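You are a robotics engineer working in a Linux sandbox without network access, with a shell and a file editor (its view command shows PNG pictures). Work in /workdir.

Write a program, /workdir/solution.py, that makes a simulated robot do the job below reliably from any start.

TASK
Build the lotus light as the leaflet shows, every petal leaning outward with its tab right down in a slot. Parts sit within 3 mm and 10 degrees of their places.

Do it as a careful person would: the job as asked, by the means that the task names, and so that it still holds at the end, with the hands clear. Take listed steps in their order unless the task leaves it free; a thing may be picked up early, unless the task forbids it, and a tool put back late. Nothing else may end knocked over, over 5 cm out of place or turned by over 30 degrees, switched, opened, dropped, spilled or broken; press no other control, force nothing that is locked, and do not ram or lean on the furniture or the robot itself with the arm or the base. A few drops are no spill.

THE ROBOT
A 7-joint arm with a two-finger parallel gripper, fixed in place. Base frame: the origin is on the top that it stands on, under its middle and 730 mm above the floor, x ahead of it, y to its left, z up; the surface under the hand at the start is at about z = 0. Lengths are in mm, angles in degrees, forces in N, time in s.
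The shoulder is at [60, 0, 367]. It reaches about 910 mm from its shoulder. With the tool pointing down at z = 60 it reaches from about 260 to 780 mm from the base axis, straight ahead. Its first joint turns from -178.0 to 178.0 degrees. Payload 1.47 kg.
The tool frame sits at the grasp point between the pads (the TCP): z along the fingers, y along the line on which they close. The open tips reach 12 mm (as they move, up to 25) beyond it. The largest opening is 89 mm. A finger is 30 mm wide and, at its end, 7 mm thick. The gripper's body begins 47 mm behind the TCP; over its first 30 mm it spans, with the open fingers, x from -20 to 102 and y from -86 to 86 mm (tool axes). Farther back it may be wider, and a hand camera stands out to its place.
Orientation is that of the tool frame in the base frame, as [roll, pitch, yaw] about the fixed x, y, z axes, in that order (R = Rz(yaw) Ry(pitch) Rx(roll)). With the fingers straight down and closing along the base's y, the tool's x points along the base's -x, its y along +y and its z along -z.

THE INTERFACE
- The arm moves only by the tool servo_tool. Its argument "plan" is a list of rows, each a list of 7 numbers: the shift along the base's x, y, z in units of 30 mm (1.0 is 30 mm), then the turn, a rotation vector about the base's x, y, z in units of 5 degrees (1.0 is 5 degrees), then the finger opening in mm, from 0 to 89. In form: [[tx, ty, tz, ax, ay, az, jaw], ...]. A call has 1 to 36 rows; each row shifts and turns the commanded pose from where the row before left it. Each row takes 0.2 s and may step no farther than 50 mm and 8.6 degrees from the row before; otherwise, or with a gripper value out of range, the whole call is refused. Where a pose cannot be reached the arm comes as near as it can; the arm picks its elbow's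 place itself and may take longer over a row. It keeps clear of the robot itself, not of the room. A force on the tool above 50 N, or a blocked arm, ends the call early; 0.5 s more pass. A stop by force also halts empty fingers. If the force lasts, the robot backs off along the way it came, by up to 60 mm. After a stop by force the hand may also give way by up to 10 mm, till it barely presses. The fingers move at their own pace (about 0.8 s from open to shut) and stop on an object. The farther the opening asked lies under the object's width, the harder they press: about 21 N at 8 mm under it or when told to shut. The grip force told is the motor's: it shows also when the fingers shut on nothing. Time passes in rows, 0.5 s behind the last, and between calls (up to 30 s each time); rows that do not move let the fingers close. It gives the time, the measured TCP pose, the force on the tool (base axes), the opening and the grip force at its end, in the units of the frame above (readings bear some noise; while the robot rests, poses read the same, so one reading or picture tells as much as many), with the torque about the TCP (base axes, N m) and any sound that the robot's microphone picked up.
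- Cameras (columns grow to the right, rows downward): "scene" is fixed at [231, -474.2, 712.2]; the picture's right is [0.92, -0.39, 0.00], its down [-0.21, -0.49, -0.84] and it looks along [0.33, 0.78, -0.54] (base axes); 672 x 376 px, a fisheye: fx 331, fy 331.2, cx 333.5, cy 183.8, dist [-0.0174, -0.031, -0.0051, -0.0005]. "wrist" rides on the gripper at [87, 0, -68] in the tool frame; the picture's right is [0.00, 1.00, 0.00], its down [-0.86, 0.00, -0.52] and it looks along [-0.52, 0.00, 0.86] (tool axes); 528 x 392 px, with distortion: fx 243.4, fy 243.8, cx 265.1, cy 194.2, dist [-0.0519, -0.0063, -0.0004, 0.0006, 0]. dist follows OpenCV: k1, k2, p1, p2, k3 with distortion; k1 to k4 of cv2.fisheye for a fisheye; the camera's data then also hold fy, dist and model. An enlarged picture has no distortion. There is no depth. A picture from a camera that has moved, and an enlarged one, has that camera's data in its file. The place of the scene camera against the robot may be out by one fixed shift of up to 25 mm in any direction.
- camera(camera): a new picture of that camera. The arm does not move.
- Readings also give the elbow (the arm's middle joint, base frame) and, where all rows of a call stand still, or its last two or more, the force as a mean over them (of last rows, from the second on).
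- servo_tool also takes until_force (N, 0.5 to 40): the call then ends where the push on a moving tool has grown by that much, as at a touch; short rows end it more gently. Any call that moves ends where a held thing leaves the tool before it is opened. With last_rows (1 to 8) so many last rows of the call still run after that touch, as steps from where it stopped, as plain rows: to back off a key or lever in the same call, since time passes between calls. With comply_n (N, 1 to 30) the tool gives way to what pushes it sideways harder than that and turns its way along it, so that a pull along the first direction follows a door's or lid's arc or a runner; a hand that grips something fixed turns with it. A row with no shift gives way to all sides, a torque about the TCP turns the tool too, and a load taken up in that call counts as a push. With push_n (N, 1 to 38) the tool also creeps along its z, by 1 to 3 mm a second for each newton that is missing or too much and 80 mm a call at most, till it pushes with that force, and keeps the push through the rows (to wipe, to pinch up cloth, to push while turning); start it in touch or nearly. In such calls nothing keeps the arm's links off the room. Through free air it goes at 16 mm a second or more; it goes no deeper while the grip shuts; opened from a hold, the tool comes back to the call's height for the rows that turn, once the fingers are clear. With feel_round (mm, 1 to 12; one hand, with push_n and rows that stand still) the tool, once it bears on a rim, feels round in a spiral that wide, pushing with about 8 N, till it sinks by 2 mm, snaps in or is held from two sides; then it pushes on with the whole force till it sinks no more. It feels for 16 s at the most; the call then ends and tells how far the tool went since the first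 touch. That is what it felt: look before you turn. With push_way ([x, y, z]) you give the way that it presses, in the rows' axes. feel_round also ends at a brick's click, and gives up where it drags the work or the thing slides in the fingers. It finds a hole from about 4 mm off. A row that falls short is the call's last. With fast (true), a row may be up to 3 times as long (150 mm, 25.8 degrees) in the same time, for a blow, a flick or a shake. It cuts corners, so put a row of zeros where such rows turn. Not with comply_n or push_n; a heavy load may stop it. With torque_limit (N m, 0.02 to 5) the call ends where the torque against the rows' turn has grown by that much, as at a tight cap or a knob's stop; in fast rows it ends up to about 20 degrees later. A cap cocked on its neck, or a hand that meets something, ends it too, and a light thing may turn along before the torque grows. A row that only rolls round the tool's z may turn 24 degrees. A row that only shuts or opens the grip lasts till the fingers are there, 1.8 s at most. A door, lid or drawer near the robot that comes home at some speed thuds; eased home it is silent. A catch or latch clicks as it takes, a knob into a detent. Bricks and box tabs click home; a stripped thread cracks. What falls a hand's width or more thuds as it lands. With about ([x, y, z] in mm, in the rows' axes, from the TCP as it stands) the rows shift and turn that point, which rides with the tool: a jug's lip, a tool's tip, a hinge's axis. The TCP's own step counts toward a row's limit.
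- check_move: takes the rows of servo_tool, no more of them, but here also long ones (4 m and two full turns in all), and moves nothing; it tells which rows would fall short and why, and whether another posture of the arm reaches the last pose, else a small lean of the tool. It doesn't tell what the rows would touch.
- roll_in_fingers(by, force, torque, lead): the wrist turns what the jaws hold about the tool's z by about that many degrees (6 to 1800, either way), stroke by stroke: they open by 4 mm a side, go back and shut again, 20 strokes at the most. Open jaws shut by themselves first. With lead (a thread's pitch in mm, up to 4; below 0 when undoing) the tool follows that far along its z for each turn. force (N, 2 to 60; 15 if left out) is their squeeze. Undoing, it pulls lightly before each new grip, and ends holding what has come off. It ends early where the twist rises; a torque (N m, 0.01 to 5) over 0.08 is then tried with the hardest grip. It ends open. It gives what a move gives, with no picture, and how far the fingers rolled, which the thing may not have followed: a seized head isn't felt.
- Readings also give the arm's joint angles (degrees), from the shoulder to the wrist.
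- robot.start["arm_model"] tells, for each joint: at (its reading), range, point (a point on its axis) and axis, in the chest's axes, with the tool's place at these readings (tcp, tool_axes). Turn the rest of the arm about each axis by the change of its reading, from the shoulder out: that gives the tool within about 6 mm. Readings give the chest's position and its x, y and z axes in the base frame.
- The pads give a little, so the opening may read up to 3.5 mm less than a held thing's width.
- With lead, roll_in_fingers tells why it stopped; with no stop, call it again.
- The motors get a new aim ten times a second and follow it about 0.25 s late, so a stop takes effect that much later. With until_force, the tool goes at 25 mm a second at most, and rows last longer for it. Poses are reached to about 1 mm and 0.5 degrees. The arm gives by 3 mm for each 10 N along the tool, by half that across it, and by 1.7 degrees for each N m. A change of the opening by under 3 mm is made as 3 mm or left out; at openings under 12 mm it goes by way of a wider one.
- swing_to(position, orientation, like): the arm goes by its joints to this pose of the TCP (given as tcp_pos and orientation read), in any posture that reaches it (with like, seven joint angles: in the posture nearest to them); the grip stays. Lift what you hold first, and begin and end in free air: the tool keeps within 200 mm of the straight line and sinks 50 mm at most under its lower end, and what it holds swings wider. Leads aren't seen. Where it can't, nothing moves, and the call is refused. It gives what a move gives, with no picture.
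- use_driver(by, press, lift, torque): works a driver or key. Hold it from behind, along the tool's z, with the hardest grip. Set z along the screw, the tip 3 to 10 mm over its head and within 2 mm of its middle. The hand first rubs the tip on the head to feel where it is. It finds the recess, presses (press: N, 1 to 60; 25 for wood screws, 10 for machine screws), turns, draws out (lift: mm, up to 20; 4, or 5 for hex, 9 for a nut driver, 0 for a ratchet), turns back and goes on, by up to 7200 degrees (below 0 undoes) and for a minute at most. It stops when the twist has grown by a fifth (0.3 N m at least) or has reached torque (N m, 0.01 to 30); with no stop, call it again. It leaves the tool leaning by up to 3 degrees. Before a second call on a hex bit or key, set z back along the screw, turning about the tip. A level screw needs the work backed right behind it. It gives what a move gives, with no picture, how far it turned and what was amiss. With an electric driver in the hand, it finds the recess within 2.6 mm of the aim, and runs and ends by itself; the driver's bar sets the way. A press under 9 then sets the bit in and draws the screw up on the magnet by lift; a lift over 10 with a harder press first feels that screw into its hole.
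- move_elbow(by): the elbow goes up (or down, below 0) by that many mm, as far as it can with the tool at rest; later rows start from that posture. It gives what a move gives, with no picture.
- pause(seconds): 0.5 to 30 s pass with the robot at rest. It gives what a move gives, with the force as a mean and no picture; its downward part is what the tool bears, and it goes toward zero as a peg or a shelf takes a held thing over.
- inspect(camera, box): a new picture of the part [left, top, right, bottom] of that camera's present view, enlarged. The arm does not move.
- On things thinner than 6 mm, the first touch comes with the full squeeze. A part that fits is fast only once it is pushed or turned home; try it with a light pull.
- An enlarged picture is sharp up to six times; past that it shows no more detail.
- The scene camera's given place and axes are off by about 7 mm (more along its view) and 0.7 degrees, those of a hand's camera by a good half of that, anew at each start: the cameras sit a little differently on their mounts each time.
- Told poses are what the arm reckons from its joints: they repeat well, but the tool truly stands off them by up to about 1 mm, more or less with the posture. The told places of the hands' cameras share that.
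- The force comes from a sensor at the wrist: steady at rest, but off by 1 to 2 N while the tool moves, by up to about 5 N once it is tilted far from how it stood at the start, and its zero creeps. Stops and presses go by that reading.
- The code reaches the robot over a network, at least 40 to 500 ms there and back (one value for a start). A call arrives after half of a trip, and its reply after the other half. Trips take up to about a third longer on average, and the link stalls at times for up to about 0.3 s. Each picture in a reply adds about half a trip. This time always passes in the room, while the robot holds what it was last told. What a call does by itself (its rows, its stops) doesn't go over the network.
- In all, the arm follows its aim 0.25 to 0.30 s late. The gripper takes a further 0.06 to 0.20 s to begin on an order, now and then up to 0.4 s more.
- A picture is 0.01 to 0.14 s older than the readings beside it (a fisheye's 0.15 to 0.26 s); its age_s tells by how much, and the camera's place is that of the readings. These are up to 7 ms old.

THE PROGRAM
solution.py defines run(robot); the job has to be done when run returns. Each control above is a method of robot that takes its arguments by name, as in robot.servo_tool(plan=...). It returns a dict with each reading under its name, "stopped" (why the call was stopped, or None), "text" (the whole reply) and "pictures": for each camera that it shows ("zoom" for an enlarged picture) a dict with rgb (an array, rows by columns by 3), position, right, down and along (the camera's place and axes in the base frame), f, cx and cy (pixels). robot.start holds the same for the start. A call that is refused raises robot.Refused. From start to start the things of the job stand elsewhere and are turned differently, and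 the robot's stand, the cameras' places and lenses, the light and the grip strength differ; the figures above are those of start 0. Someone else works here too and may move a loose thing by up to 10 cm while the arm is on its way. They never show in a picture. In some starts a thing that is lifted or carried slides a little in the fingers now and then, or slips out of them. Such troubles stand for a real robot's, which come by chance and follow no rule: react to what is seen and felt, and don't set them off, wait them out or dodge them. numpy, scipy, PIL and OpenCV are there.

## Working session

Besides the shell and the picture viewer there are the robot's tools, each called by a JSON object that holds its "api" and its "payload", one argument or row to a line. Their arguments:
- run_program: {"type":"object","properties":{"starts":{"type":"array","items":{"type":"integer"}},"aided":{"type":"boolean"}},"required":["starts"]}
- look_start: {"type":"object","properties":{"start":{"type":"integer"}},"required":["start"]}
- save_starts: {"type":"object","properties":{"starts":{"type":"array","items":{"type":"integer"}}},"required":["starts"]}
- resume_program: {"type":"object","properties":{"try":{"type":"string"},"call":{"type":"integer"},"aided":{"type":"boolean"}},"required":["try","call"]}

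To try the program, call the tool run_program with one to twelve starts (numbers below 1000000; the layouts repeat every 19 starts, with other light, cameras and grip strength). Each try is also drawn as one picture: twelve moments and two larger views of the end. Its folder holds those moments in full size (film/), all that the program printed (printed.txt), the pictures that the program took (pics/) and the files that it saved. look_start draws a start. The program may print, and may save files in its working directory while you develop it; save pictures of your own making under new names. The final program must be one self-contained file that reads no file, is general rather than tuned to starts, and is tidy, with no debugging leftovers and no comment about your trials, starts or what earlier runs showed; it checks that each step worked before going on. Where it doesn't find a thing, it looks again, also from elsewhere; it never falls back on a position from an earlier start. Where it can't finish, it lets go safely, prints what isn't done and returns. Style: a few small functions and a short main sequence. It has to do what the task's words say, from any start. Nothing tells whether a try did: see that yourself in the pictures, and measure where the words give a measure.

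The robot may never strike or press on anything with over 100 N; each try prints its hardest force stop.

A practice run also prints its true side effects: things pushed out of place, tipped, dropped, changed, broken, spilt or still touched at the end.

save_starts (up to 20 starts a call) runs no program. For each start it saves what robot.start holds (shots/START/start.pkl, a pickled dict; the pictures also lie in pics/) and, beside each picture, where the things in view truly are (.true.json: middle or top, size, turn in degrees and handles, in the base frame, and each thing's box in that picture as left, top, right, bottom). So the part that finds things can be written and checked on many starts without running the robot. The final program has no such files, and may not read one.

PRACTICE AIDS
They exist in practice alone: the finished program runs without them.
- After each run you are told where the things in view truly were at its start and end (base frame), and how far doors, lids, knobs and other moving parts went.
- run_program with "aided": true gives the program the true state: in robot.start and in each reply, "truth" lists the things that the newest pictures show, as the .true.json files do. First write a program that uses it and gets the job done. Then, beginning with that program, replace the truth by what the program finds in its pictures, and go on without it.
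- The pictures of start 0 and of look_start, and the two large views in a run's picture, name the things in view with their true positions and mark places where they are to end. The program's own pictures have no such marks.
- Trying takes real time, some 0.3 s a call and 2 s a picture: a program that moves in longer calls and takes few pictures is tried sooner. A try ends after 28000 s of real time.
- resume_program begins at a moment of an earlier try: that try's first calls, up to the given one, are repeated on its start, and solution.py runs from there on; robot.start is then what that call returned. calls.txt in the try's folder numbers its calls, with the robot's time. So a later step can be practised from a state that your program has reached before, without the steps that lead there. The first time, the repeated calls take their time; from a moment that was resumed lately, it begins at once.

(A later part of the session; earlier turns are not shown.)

{"api": "run_program", "payload": {
  "starts": [9]
}}

```text
start 9: the program ran to its end; ended at 1530 s after 942 calls; force stops 0; side effects: none; picture: runs/018_start9/film.png
truly, at the start (base frame, mm): electric tea light middle [440.0, -120.0, 25.0], turned -164.0 degrees; pink lotus petal middle [224.0, 247.0, 40.0], turned -90.0 degrees; pink lotus petal middle [314.0, 247.0, 40.0], turned -90.0 degrees; pink lotus petal middle [404.0, 247.0, 40.0], turned -90.0 degrees; pink lotus petal middle [269.0, 137.0, 40.0], turned -90.0 degrees; pink lotus petal middle [359.0, 137.0, 40.0], turned -90.0 degrees; white lotus petal middle [224.0, -440.0, 45.0], turned -90.0 degrees; white lotus petal middle [314.0, -440.0, 45.0], turned -90.0 degrees; white lotus petal middle [404.0,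 -440.0, 45.0], turned -90.0 degrees; white lotus petal middle [269.0, -340.0, 45.0], turned -90.0 degrees; white lotus petal middle [359.0, -340.0, 45.0], turned -90.0 degrees; lotus base middle [289.0, -100.0, 16.0], turned -90.0 degrees; lotus project board middle [324.0, -100.0, 11.0], turned -90.0 degrees; lotus leaflet middle [589.0, -100.0, 133.0], turned -90.0 degrees
truly, at the end (base frame, mm): electric tea light middle [281.0, -95.0, 37.0], turned -148.0 degrees; pink lotus petal middle [256.0, -23.0, 44.0], turned 109.0 degrees; pink lotus petal middle [258.0, -167.0, 44.0], turned -107.0 degrees; pink lotus petal middle [341.0, -49.0, 44.0], turned 37.0 degrees; pink lotus petal middle [205.0, -96.0, 44.0], turned -179.0 degrees; pink lotus petal middle [343.0, -138.0, 44.0], turned -35.0 degrees; white lotus petal middle [355.0, -86.0, 21.0], turned 153.0 degrees; white lotus petal middle [426.0, -29.0, 10.0], turned 85.0 degrees; white lotus petal middle [403.0, -477.0, 16.0], turned -91.0 degrees; white lotus petal middle [268.0, -376.0, 17.0], turned -91.0 degrees; white lotus petal middle [358.0, -375.0, 17.0], turned -91.0 degrees; lotus base middle [281.0, -95.0, 16.0], turned -89.0 degrees; lotus project board middle [324.0, -100.0, 11.0], turned -90.0 degrees; lotus leaflet middle [593.0, -132.0, 133.0], turned -92.0 degrees
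Looking again: the pink petal is not in the fingers.
Looking again: the pink petal did not go into its seat.
Looking again: the pink petal is no longer where it was.
Looking again: the pink petal is no longer where it was.
Looking again: the pink petal is not in the fingers.
Looking again: the pink petal is not in the fingers.
Looking again: the pink petal did not go into its seat.
Looking again: the pink petal is no longer where it was.
Looking again: the pink petal is not in the fingers.
Looking again: the pink petal is not in the fingers.
Looking again: the pink petal is not in the fingers.
Looking again: the white petal is not in the fingers.
Looking again: the white petal is not in the fingers.
Looking again: the white petal is not in the fingers.
Looking again: the white petal is not in the fingers.
Not in place: white petal, white petal, white petal, white petal, white petal.
```

```bash
cd /workdir && grep -v "^detect" runs/018_start9/log.txt | cut -c1-200 | head -230
```

```text
photo 1 5.40 [ 272.4 -304.5  447.9]<[ -55.1  -10.2 -179.9]
photo 2 10.00 [430.8   0.2 448.2]<[  0.2 -10.1 179.6]
photo 3 12.80 [271.3 304.3 448.3]<[ 55.   -9.8 179.7]
photo 4 17.00 [306.7 -92.5 200.5]<[ 21.3  12.  180. ]
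photo 5 22.00 [289.9 -82.8 200.8]<[ 96.3  12.1 179.8]
photo 6 26.60 [ 281.8 -109.7  201. ]<[-133.5   12.  -179.8]
photo 7 31.50 [ 300.  -111.6  200.6]<[-58.7  12.1 179.8]
photo 8 37.00 [ 341.2 -137.6  189.8]<[ 141.4  -13.8 -179.9]
photo 9 45.20 [354.7 -97.5 189.5]<[-178.7  -14.   179.9]
base [288.81 -99.87  26.16]<[0.1 0.  0. ] board [ 324.69 -100.02    0.  ]<[ 0.1 -0.  -0. ] leaflet [164.78   1.36   0.  ]<[0. 0. 0.] mount [   0.75  -37.75 -102.28]<[ 0.  -0.  -0.1] grey [0.07 0.03] r
photo 10 51.40 [ 466.7 -102.   328.4]<[ 35.   14.9 179.9]
photo 11 54.10 [384.  -59.7 328.3]<[ 90.4  14.9 179.9]
photo 12 57.30 [ 370.4 -149.7  343.6]<[ 144.9    0.  -179.9]
survey [ 384.77 -159.94   25.  ] [[tea light [115.03 -19.73   6.18]<[15.1  0.  -1.1]] [white petal [ -55.83 -229.8    22.36]<[-90.2   1.9  -0.2]] [white petal [  34.38 -230.03   22.27]<[-89.8   1.8   
PICK tea light [115.03 -19.73   6.18]<[15.1  0.  -1.1] grasp [-5.    0.   18.06]<[-150.   -0.    0.] lean 1.05 3.22
  reach True [-12.  -0.  -4. 142.  -2.  37. -60.]
photo 13 64.40 [ 443.8 -115.4  190.3]<[ 45.2   0.6 179.2]
  seen [ 0.25 -0.41  1.06]<[0.1 0.1 0.9] 0.81
photo 14 66.50 [ 443.3 -116.1   86. ]<[  45.2    0.4 -179.8]
  seen [ 0.4  -0.38  1.56]<[-0.1  0.1  1. ] 0.78
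  closed 37.60 22.10 [0.10 -0.10 -0.10]
  grip 26.00 37.60 27.60
  grip 26.00 37.60 27.10
photo 15 76.10 [ 443.2 -116.1  189.5]<[ 45.2   0.3 180. ]
  held [-0.15 -0.26 -0.91]<[-0.2 -0.   0. ] 0.69 37.60 27.10
SWING True 1 [ 23.   6. -47. 142. -82.  -1.  22.] [-13.   0.  -4. 142.  -0.  38. -62.] [ 25.   6. -48. 142. -79.  -1.  20.] None
SWING False 0 [  42.    8.  -69.  142. -121.  -20.   64.] [ 25.   6. -48. 142. -79.  -1.  20.] [ 25.   6. -48. 142. -79.  -1.  20.] None
SWING False 1 [  60.   11.  -89.  142. -163.  -39.  107.] [ 25.   6. -48. 142. -79.  -1.  20.] [ 25.   6. -48. 142. -79.  -1.  20.] None
SWING False 2 [  60.   11.  -89.  142. -163.  -39.  107.] [-13.   0.  -4. 142.  -0.  38. -62.] [ 25.   6. -48. 142. -79.  -1.  20.] None
SWING True 1 [  2.  -5. -24. 139. -40.  30.  21.] [ 25.   6. -48. 142. -79.  -1.  20.] [  2.  -5. -24. 138. -40.  30.  22.] None
SWING True 1 [-22. -15.   0. 135.   0.  60.  22.] [  2.  -5. -24. 138. -40.  30.  22.] [-21. -15.  -1. 135.  -0.  60.  23.] None
SWING True 1 [ 19.  -2. -45. 138. -82.  10.  65.] [-21. -15.  -1. 135.  -0.  60.  23.] [ 11.  -2. -37. 139. -81.  10.  64.] None
SWING False 0 [  35.    4.  -63.  140. -122.  -15.   85.] [ 11.  -2. -37. 139. -81.  10.  64.] [ 11.  -2. -37. 139. -81.  10.  64.] None
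SWING False 1 [  60.   11.  -89.  142. -163.  -39.  107.] [ 11.  -2. -37. 139. -81.  10.  64.] [ 11.  -2. -37. 139. -81.  10.  64.] None
SWING False 2 [  60.   11.  -89.  142. -163.  -39.  107.] [-21. -15.  -1. 135.  -0.  60.  23.] [ 11.  -2. -37. 139. -81.  10.  64.] None
SWING True 1 [ 16.  -2. -44. 138. -81.  10. 107.] [-28. -15.   1. 135.   0.  60. 106.] [  7.  -2. -35. 138. -80.  10. 106.] None
SWING False 0 [  33.    5.  -62.  140. -121.  -15.  106.] [  7.  -2. -35. 138. -80.  10. 106.] [  7.  -2. -35. 138. -80.  10. 106.] None
SWING False 1 [  60.   11.  -89.  142. -163.  -39.  107.] [  7.  -2. -35. 138. -80.  10. 106.] [  7.  -2. -35. 138. -80.  10. 106.] None
SWING False 2 [  60.   11.  -89.  142. -163.  -39.  107.] [-28. -15.   1. 135.   0.  60. 106.] [  7.  -2. -35. 138. -80.  10. 106.] None
SWING True 0 [ 21.   3. -50. 140. -98.  -3.  96.] [  7.  -2. -35. 138. -80.  10. 106.] [  6.   2. -35. 140. -97.  -2.  94.] None
SWING True 0 [  34.    8.  -65.  141. -117.  -16.   86.] [  6.   2. -35. 140. -97.  -2.  94.] [  36.    8.  -67.  142. -113.  -16.   82.] None
SWING True 1 [  34.    8.  -65.  141. -117.  -16.   86.] [  7.  -2. -35. 138. -80.  10. 106.] [  36.    8.  -67.  142. -113.  -16.   82.] None
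SWING True 1 [  62.   18.  -95.  143. -153.  -41.   65.] [  36.    8.  -67.  142. -113.  -16.   82.] [  62.   20.  -96.  144. -150.  -42.   62.] None
  reach True [  62.   20.  -96.  144. -150.  -42.   62.]
  grip 26.00 37.60 27.00
place tea light 0.21 True 1
photo 16 108.20 [292.1 -94.6 190. ]<[ 60.5   0.4 179.9]
  base [ 0.07 -0.08  0.06]<[-0. -0.  0.] 0.99
  grip 26.00 37.60 27.10
photo 17 110.80 [291.9 -94.5  75.9]<[ 60.6   0.4 179.9]
  held [ 0.08 -0.   -0.19]<[-0.2 -0.2 -0.1] 0.72 37.60 27.10
  base [ 0.12 -0.07  0.02]<[-0. -0.  0.] 0.89
  enter 14 [ 0.5   0.34 22.31]<[-0.   0.  -0.3] tip [ 0.5   0.34 22.31] [0.50 -0.20 -0.40]
  grip 26.00 37.60 27.40
photo 18 112.80 [291.4 -94.9  64.6]<[ 60.5   0.4 180. ]
  held [ 0.12 -0.04  0.04]<[-0.2 -0.1 -0.1] 0.73 37.60 27.40
  base [-0.15  0.04 -0.09]<[ 0. -0.  0.] 0.97
  enter 3 [ 0.06  0.17 11.14]<[-0.3 -0.  -0.3] tip [ 0.06  0.17 11.14] [0.10 -0.20 0.00]
  grip 26.00 37.60 27.00
photo 19 114.70 [291.4 -95.   57.9]<[  60.8    0.3 -179.7]
  held [-0.22 -0.04 -0.06]<[-0.   0.3 -0. ] 0.76 37.60 27.00
  base [-0.01  0.12  0.52]<[-0.1  0.   0. ] 0.83
  enter -4 [-0.3   0.1   3.85]<[ 0.   0.3 -0. ] tip [-0.3   0.1   3.85] [0.40 -0.20 0.00]
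  move 117.00 short by [-0.45 -0.06  1.52] stopped in row 2: the force on the tool changed by as much as was asked; the commanded pos []
  home [-0.53  0.14  0.04]<[ 0.   0.2 -0.1] [0.00 0.20 0.70] 37.60 27.20
photo 20 120.70 [291.3 -95.4  94.5]<[  60.7    0.2 -179.9]
  base [-0.25 -0.04 -0.24]<[ 0.1 -0.  -0. ] 0.96
  sits tea light [ 0.2  -0.06  1.05]<[ 0.1  0.2 -0. ] 0.89
photo 21 129.60 [401.5 267.3 328.3]<[ 34.9  15.  179.9]
photo 22 132.80 [318.7 309.6 328. ]<[  90.    15.2 -179.9]
photo 23 135.80 [237.5 266.8 328. ]<[145.1  15.1 180. ]
survey [319.27 209.97  25.  ] [[white petal [ -55.83 -229.8    22.36]<[-90.2   1.9  -0.2]] [white petal [  34.38 -230.03   22.27]<[-89.8   1.8   0.3]] [pink petal [-100.63  368.96   21.74]<[-89.2   0.
PICK pink petal [-100.63  368.96   21.74]<[-89.2   0.9   0.5] grasp [-5.   0.  12.5]<[ 0. -5.  0.] lean 5.95 7.99
  reach True [ 35. -24.  23. 166.  23.  34. -52.]
photo 24 143.60 [224.  248.6 190.4]<[ 90.9  -6.  179.6]
  seen [ 0.68  0.62 -0.41]<[-0.6 -0.8 -0.2] 0.77
photo 25 145.50 [223.9 248.5 105. ]<[ 90.4  -4.9 179.8]
  seen [ 0.76  0.57 -0.49]<[-0.7 -0.7 -0.3] 0.75
  closed 51.10 1.80 [0.30 -1.00 1.80]
  move 154.00 short by [ 0.06 -0.01 -0.12] stopped in row 1: the held thing left the tool; the commanded pose is now the measured one []
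  grip 44.42 44.00 0.10
!! Looking again: the pink petal is not in the fingers.
photo 26 159.80 [306.  305.6 328.4]<[ 35.1  15.  180. ]
photo 27 162.20 [223.6 348.1 328.5]<[ 90.2  14.9 179.9]
photo 28 164.70 [141.9 305.  328.2]<[145.3  15.2 180. ]
survey [224.  248.4  25. ] [[white petal [ -55.83 -229.8    22.36]<[-90.2   1.9  -0.2]] [white petal [  34.38 -230.03   22.27]<[-89.8   1.8   0.3]] [pink petal [ 79.82 369.32  21.65]<[-90.2   1.3   0.
PICK pink petal [ 79.82 369.32  21.65]<[-90.2   1.3   0.1] grasp [-5.   0.  12.5]<[0. 0. 0.] lean 1.34 10.02
  reach True [ 42.   4.  -6. 138.   2.  38. -56.]
photo 29 170.90 [403.5 250.3 189.8]<[ 90.   -1.1 179.9]
  seen [ 0.61  0.01 -0.16]<[0.3 0.  0. ] 0.79
photo 30 173.00 [404.3 249.4 105.4]<[ 90.   -1.1 179.9]
  seen [ 1.5   0.09 -0.39]<[ 0.4 -2.3  0.2] 0.71
  closed 51.60 2.00 [-0.40 -1.10 2.10]
  grip 44.42 56.00 27.60
  grip 44.42 56.00 27.30
photo 31 182.70 [402.9 250.3 189.7]<[ 90.4   0.8 179.7]
  held [-1.54  0.32  1.91]<[-0.   3.8 -0.2] 0.78 56.00 27.30
SWING True 1 [ 28.   9. -26. 134. -83.   0. -30.] [ 36.   4.   0. 137.  -1.  39. -53.] [ 29.   8. -27. 134. -81.   0. -31.] None
SWING False 0 [  24.   11.  -39.  133. -123.  -19.  -19.] [ 29.   8. -27. 134. -81.   0. -31.] [ 29.   8. -27. 134. -81.   0. -31.] None
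SWING False 1 [  20.   13.  -52.  131. -164.  -38.   -8.] [ 29.   8. -27. 134. -81.   0. -31.] [ 29.   8. -27. 134. -81.   0. -31.] None
SWING False 2 [  20.   13.  -52.  131. -164.  -38.   -8.] [ 36.   4.   0. 137.  -1.  39. -53.] [ 29.   8. -27. 134. -81.   0. -31.] None
SWING True 1 [ 16.  -3. -13. 135. -41.  30. -31.] [ 29.   8. -27. 134. -81.   0. -31.] [ 25.  -3. -22. 134. -41.  31. -30.] None
SWING True 1 [  3. -15.   0. 135.   0.  60. -30.] [ 25.  -3. -22. 134. -41.  31. -30.] [  4. -15.  -0. 135.   0.  60. -30.] None
SWING True 1 [ 12.  -1. -26. 133. -82.  11. -19.] [  4. -15.  -0. 135.   0.  60. -30.] [ -8.  -1.  -6. 133. -81.  11. -20.] None
SWING False 0 [   6.    6.  -29.  132. -122.  -14.  -14.] [ -8.  -1.  -6. 133. -81.  11. -20.] [ -8.  -1.  -6. 133. -81.  11. -20.] None
SWING False 1 [  20.   13.  -52.  131. -164.  -38.   -8.] [ -8.  -1.  -6. 133. -81.  11. -20.] [ -8.  -1.  -6. 133. -81.  11. -20.] None
SWING False 2 [  20.   13.  -52.  131. -164.  -38.   -8.] [  4. -15.  -0. 135.   0.  60. -30.] [ -8.  -1.  -6. 133. -81.  11. -20.] None
SWING True 1 [ -4.  -1. -26. 133. -82.  11.  -8.] [-28. -15.  -1. 135.  -0.  60.  -8.] [-18.  -1. -13. 133. -81.  11.  -9.] None
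SWING False 0 [   1.    6.  -32.  132. -122.  -14.   -8.] [-18.  -1. -13. 133. -81.  11.  -9.] [-18.  -1. -13. 133. -81.  11.  -9.] None
SWING False 1 [  20.   13.  -52.  131. -164.  -38.   -8.] [-18.  -1. -13. 133. -81.  11.  -9.] [-18.  -1. -13. 133. -81.  11.  -9.] None
SWING False 2 [  20.   13.  -52.  131. -164.  -38.   -8.] [-28. -15.  -1. 135.  -0.  60.  -8.] [-18.  -1. -13. 133. -81.  11.  -9.] None
SWING True 0 [ -4.   6. -30. 133. -96.  -3. -14.] [-18.  -1. -13. 133. -81.  11.  -9.] [ -5.   5. -28. 134. -95.  -2. -15.] None
SWING True 0 [  11.   12.  -46.  133. -111.  -17.  -20.] [ -5.   5. -28. 134. -95.  -2. -15.] [   9.   12.  -45.  134. -112.  -16.  -19.] None
SWING True 1 [  11.   12.  -46.  133. -111.  -17.  -20.] [-18.  -1. -13. 133. -81.  11.  -9.] [   9.   12.  -45.  134. -112.  -16.  -19.] None
SWING True 1 [  39.   26.  -80.  134. -142.  -44.  -31.] [   9.   12.  -45.  134. -112.  -16.  -19.] [  39.   25.  -79.  134. -142.  -44.  -31.] None
  reach True [  39.   25.  -79.  134. -142.  -44.  -31.]
  grip 44.42 56.00 27.00
place pink petal 3.62 True 0
photo 32 212.50 [ 346.  -141.9  190.6]<[143.8   3.7 179.4]
  base [ 1.01 -0.89 -0.2 ]<[0. 0. 0.] 0.99
  grip 44.42 56.00 27.00
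photo 33 215.20 [ 346.2 -142.7   94.2]<[143.8   3.6 179.8]
  held [-2.25  0.1   2.39]<[-0.3  5.4 -0.2] 0.69 56.00 27.00
  base [-0.05 -0.01 -0.35]<[-0.   0.1  0. ] 0.86
  enter 14 [-2.   -0.54 31.32]<[-0.4  5.4 -0.3] tip [-3.31 -0.6  17.38] [0.40 -0.20 0.20]
  grip 44.42 56.00 27.40
photo 34 217.20 [ 345.7 -140.9   81.7]<[144.4   9.  179.6]
  held [-0.25 -0.09  0.5 ]<[ 0.1  0.6 -0. ] 0.74 56.00 27.40
  base [ 0.06 -0.01  0.09]<[0. 0. 0.] 0.73
  enter 3 [-0.19  0.41 17.6 ]<[ 0.3  0.5 -0.1] tip [-0.31  0.38  3.6 ] [0.40 -0.40 0.20]
  move 219.20 short by [ 0.59 -0.33  4.56] stopped in row 1: the force on the tool changed by as much as was asked; the commanded pos []
  grip 44.42 56.00 27.70
photo 35 219.20 [ 345.8 -141.6   78.8]<[144.1   8.9 179.4]
  held [-2.45 -0.03  2.5 ]<[0.1 4.7 0.1] 0.77 56.00 27.70
  base [ 0.01 -0.    0.11]<[-0.  0.  0.] 0.74
  enter -4 [-2.2   0.08 17.15]<[0.2 5.3 0.2] tip [-3.48  0.12  3.21] [-0.20 0.00 0.10]
  grip 44.42 56.00 27.00
photo 36 222.50 [ 344.2 -141.5   90.8]<[143.9  14.3 179.6]
  held [ 0.02  0.03 -0.09]<[0.4 0.1 0.2] 0.72 56.00 27.00
  base [0.   0.   0.01]<[-0.  0.  0.] 0.73
  enter 14 [-0.12 -0.8  27.48]<[ 0.3 -0.1  0.1] tip [-0.11 -0.77 13.48] [0.00 -0.20 -0.70]
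  grip 44.42 56.00 27.60
photo 37 224.40 [ 344.6 -140.8   80.2]<[143.5  14.7 179.8]
  held [-0.15 -0.01  0.11]<[-0.4  0.  -0.3] 0.70 56.00 27.60
  base [ 0.   -0.   -0.03]<[0. 0. 0.] 0.74
  enter 3 [-0.08 -0.03 16.94]<[-0.6 -0.5 -0.4] tip [ 0.03 -0.12  2.94] [0.20 -0.30 -0.20]
  move 226.50 short by [-0.05 -0.04  4.56] stopped in row 1: the force on the tool changed by as much as was asked; the commanded pos []
  grip 44.42 56.00 27.00
photo 38 226.50 [ 344.8 -141.1   77.7]<[144.   14.7 179.8]
  held [-2.53  0.    2.49]<[-0.   4.9 -0. ] 0.75 56.00 27.00
  base [-0.    0.01  0.23]<[ 0. -0. -0.] 0.76
  enter -4 [-2.28 -0.27 16.64]<[-0.2  4.5 -0.4] tip [-3.37 -0.37  2.69] [0.40 0.10 -0.50]
  grip 44.42 56.00 27.50
photo 39 229.40 [ 344.5 -140.7   90.9]<[143.9  19.  179.1]
  held [-0.15  0.02  0.07]<[0.  0.6 0.3] 0.69 56.00 27.50
  base [ 0.   -0.01 -0.18]<[-0.  0.  0.] 0.74
  enter 14 [-0.27  0.31 28.9 ]<[0.  0.7 0.5] tip [-0.45  0.43 14.9 ] [0.20 0.10 0.10]
  grip 44.42 56.00 28.00
photo 40 231.50 [ 344.7 -140.6   79.3]<[143.9  19.4 179.3]
  held [ 0.11 -0.05 -0.04]<[ 0.  -0.5 -0.2] 0.69 56.00 28.00
  base [-0.01  0.   -0.32]<[0. 0. 0.] 0.80
  enter 3 [ 0.2   0.34 17.53]<[-0.  -0.2  0.1] tip [0.25 0.37 3.53] [0.40 -0.20 0.30]
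  move 233.40 short by [0.05 0.14 4.98] stopped in row 1: the force on the tool changed by as much as was asked; the commanded pos []
  grip 44.42 56.00 27.80
photo 41 233.40 [ 344.5 -140.6   76.7]<[143.9  19.4 179.3]
  held [-2.4   0.02  2.23]<[-0.1  4.3  0.1] 0.72 56.00 27.80
  base [ 0.01 -0.01  0.2 ]<[0. 0. 0.] 0.78
  enter -4 [-2.38  0.24 16.96]<[-0.1  4.1  0.2] tip [-3.37  0.28  3.  ] [0.40 0.10 -0.40]
  grip 44.42 56.00 27.30
photo 42 236.30 [ 344.3 -140.9   89. ]<[144.1  23.4 179.7]
  held [-0.06 -0.02  0.07]<[0.4 0.3 0. ] 0.66 56.00 27.30
  base [ 0.   -0.   -0.02]<[-0.  0.  0.] 0.76
  enter 14 [-0.08 -0.36 28.28]<[ 0.4  0.4 -0.2] tip [-0.17 -0.4  14.28] [0.20 -0.50 -0.10]
  grip 44.42 56.00 27.10
photo 43 238.40 [ 344.6 -140.8   77.4]<[143.6  23.4 179.8]
  held [-0.08  0.04  0.09]<[-0.3 -0.3  0.1] 0.67 56.00 27.10
  base [ 0.   -0.    0.03]<[0. 0. 0.] 0.75
  enter 3 [ 0.06  0.01 16.77]<[-0.4  0.1 -0.1] tip [ 0.05 -0.02  2.77] [0.00 -0.10 -0.30]
  move 240.40 short by [ 0.51 -0.02  5.75] stopped in row 1: the force on the tool changed by as much as was asked; the commanded pos []
  grip 44.42 56.00 27.40
photo 44 240.40 [ 345.  -140.7   76.4]<[143.6  23.4 179.8]
  held [-2.01 -0.    1.89]<[-0.   3.9  0.1] 0.70 56.00 27.40
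  base [-0.    0.   -0.14]<[-0.  0.  0.] 0.75
  enter -4 [-1.69  0.35 17.85]<[-0.5  3.8 -0.1] tip [-2.63  0.34  3.88] [0.20 -0.10 -0.30]
!! Looking again: the pink petal did not go into its seat.
SWING False 0 [-72. -22.  41. 152. -92.   2. -52.] [ -96.  -22.   54.  157. -119.  -22.  -58.] [ -96.  -22.   54.  157. -119.  -22.  -58.] None
SWING False 1 [-49. -21.  28. 146. -64.  27. -46.] [ -96.  -22.   54.  157. -119.  -22.  -58.] [ -96.  -22.   54.  157. -119.  -22.  -58.] None
SWING False 2 [ -3. -20.   1. 136.  -9.  77. -34.] [ -96.  -22.   54.  157. -119.  -22.  -58.] [ -96.  -22.   54.  157. -119.  -22.  -58.] None
SWING False 0 [-77. -20.  41. 151. -89.  -2. -55.] [ -96.  -22.   54.  157. -119.  -22.  -58.] [ -96.  -22.   54.  157. -119.  -22.  -58.] None
SWING False 1 [-58. -18.  27. 146. -60.  19. -52.] [ -96.  -22.   54.  157. -119.  -22.  -58.] [ -96.  -22.   54.  157. -119.  -22.  -58.] None
SWING False 2 [-20. -15.   0. 135.   0.  60. -46.] [ -96.  -22.   54.  157. -119.  -22.  -58.] [ -96.  -22.   54.  157. -119.  -22.  -58.] None
SWING False 0 [-81. -20.  41. 151. -89.  -2. -58.] [ -96.  -22.   54.  157. -119.  -22.  -58.] [ -96.  -22.   54.  157. -119.  -22.  -58.] None
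SWING False 1 [-67. -18.  27. 146. -60.  19. -58.] [ -96.  -22.   54.  157. -119.  -22.  -58.] [ -96.  -22.   54.  157. -119.  -22.  -58.] None
SWING False 2 [-39. -15.   0. 135.   0.  60. -58.] [ -96.  -22.   54.  157. -119.  -22.  -58.] [ -96.  -22.   54.  157. -119.  -22.  -58.] None
SWING False 0 [-81. -20.  41. 151. -89.  -2. -58.] [ -96.  -22.   54.  157. -119.  -22.  -58.] [ -96.  -22.   54.  157. -119.  -22.  -58.] None
SWING False 1 [-67. -18.  27. 146. -60.  19. -58.] [ -96.  -22.   54.  157. -119.  -22.  -58.] [ -96.  -22.   54.  157. -119.  -22.  -58.] None
SWING False 2 [-39. -15.   0. 135.   0.  60. -58.] [ -96.  -22.   54.  157. -119.  -22.  -58.] [ -96.  -22.   54.  157. -119.  -22.  -58.] None
SWING False 0 [-79. -20.  41. 151. -89.  -2. -57.] [ -96.  -22.   54.  157. -119.  -22.  -58.] [ -96.  -22.   54.  157. -119.  -22.  -58.] None
SWING False 1 [-63. -18.  27. 146. -60.  19. -57.] [ -96.  -22.   54.  157. -119.  -22.  -58.] [ -96.  -22.   54.  157. -119.  -22.  -58.] None
SWING False 2 [-30. -15.   0. 135.   0.  60. -55.] [ -96.  -22.   54.  157. -119.  -22.  -58.] [ -96.  -22.   54.  157. -119.  -22.  -58.] None
SWING True 0 [-76. -28.  40. 155. -90.   2. -57.] [ -96.  -22.   54.  157. -119.  -22.  -58.] [-72. -26.  36. 155. -92.   4. -56.] None
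SWING True 0 [-56. -33.  25. 154. -61.  26. -55.] [-72. -26.  36. 155. -92.   4. -56.] [-56. -33.  25. 154. -61.  26. -55.] None
SWING True 1 [-56. -33.  25. 154. -61.  26. -55.] [ -96.  -22.   54.  157. -119.  -22.  -58.] [-56. -33.  25. 154. -61.  26. -55.] None
SWING True 1 [-16. -44.  -3. 151.  -2.  73. -53.] [-56. -33.  25. 154. -61.  26. -55.] [-15. -44.  -4. 150.  -3.  74. -53.] None
photo 45 257.10 [304.1 -90.7 344.1]<[  35.3    0.  -179.8]
photo 46 259.50 [289.5  -1.1 328.1]<[  90.1   15.  -179.8]
photo 47 262.70 [ 343.5 -138.5  337.7]<[ 144.9  -14.9 -179.9]
  base [-1.12  1.57 -0.2 ]<[-0. -0. -0.] 0.90
  sits tea light [ 0.14 -0.43  0.23]<[ 0.2 -0.5 -0.4] 0.84
survey [ 289.63 -100.82   25.  ] [[white petal [ -55.83 -229.8    22.36]<[-90.2   1.9  -0.2]] [white petal [  34.38 -230.03   22.27]<[-89.8   1.8   0.3]] [pink petal [-100.57  347.69   28.63]<[-89.7  
place pink petal 27.56 True None
  reach True [ -23.   -5.   34.  147.   17.   38. -104.]
  grip 44.42 56.00 26.90
photo 48 278.80 [499.7 176.3 328.3]<[ 35.2  15.1 180. ]
photo 49 281.40 [417.8 218.9 329. ]<[ 90.2  14.9 179.9]
photo 50 284.20 [335.7 175.4 328.8]<[ 145.1   15.2 -180. ]
survey [417.7 118.7  25. ] [[white petal [ -55.83 -229.8    22.36]<[-90.2   1.9  -0.2]] [white petal [  34.38 -230.03   22.27]<[-89.8   1.8   0.3]] [pink petal [-100.57  347.69   28.63]<[-89.7  65.8  
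PICK pink petal [-10.02 369.23  21.8 ]<[-90.2   1.2   0.1] grasp [-5.   0.  12.5]<[0. 5. 0.] lean 3.79 13.92
  reach True [ 54.  -6.  -8. 148.  -6.  41. -40.]
photo 51 290.30 [313.6 251.3 189.8]<[ 89.8   3.9 179.9]
  seen [-0.09 -0.4   0.17]<[0.4 1.4 0.2] 0.81
photo 52 292.20 [314.  249.8 104.4]<[ 90.    2.6 180. ]
  seen [ 0.05 -0.35  0.2 ]<[0.5 1.  0.4] 0.76
  closed 52.00 2.20 [0.10 -0.60 2.40]
  grip 44.42 56.00 26.90
  grip 44.42 56.00 27.00
photo 53 301.90 [313.5 249.8 190.1]<[ 90.2   2.9 179.5]
  held [-0.17  0.09  0.98]<[-0.3  0.8 -0.5] 0.78 56.00 27.00
place pink petal 6.03 True None
  reach True [ 20.   0. -12. 143. -38.  50. 131.]
```

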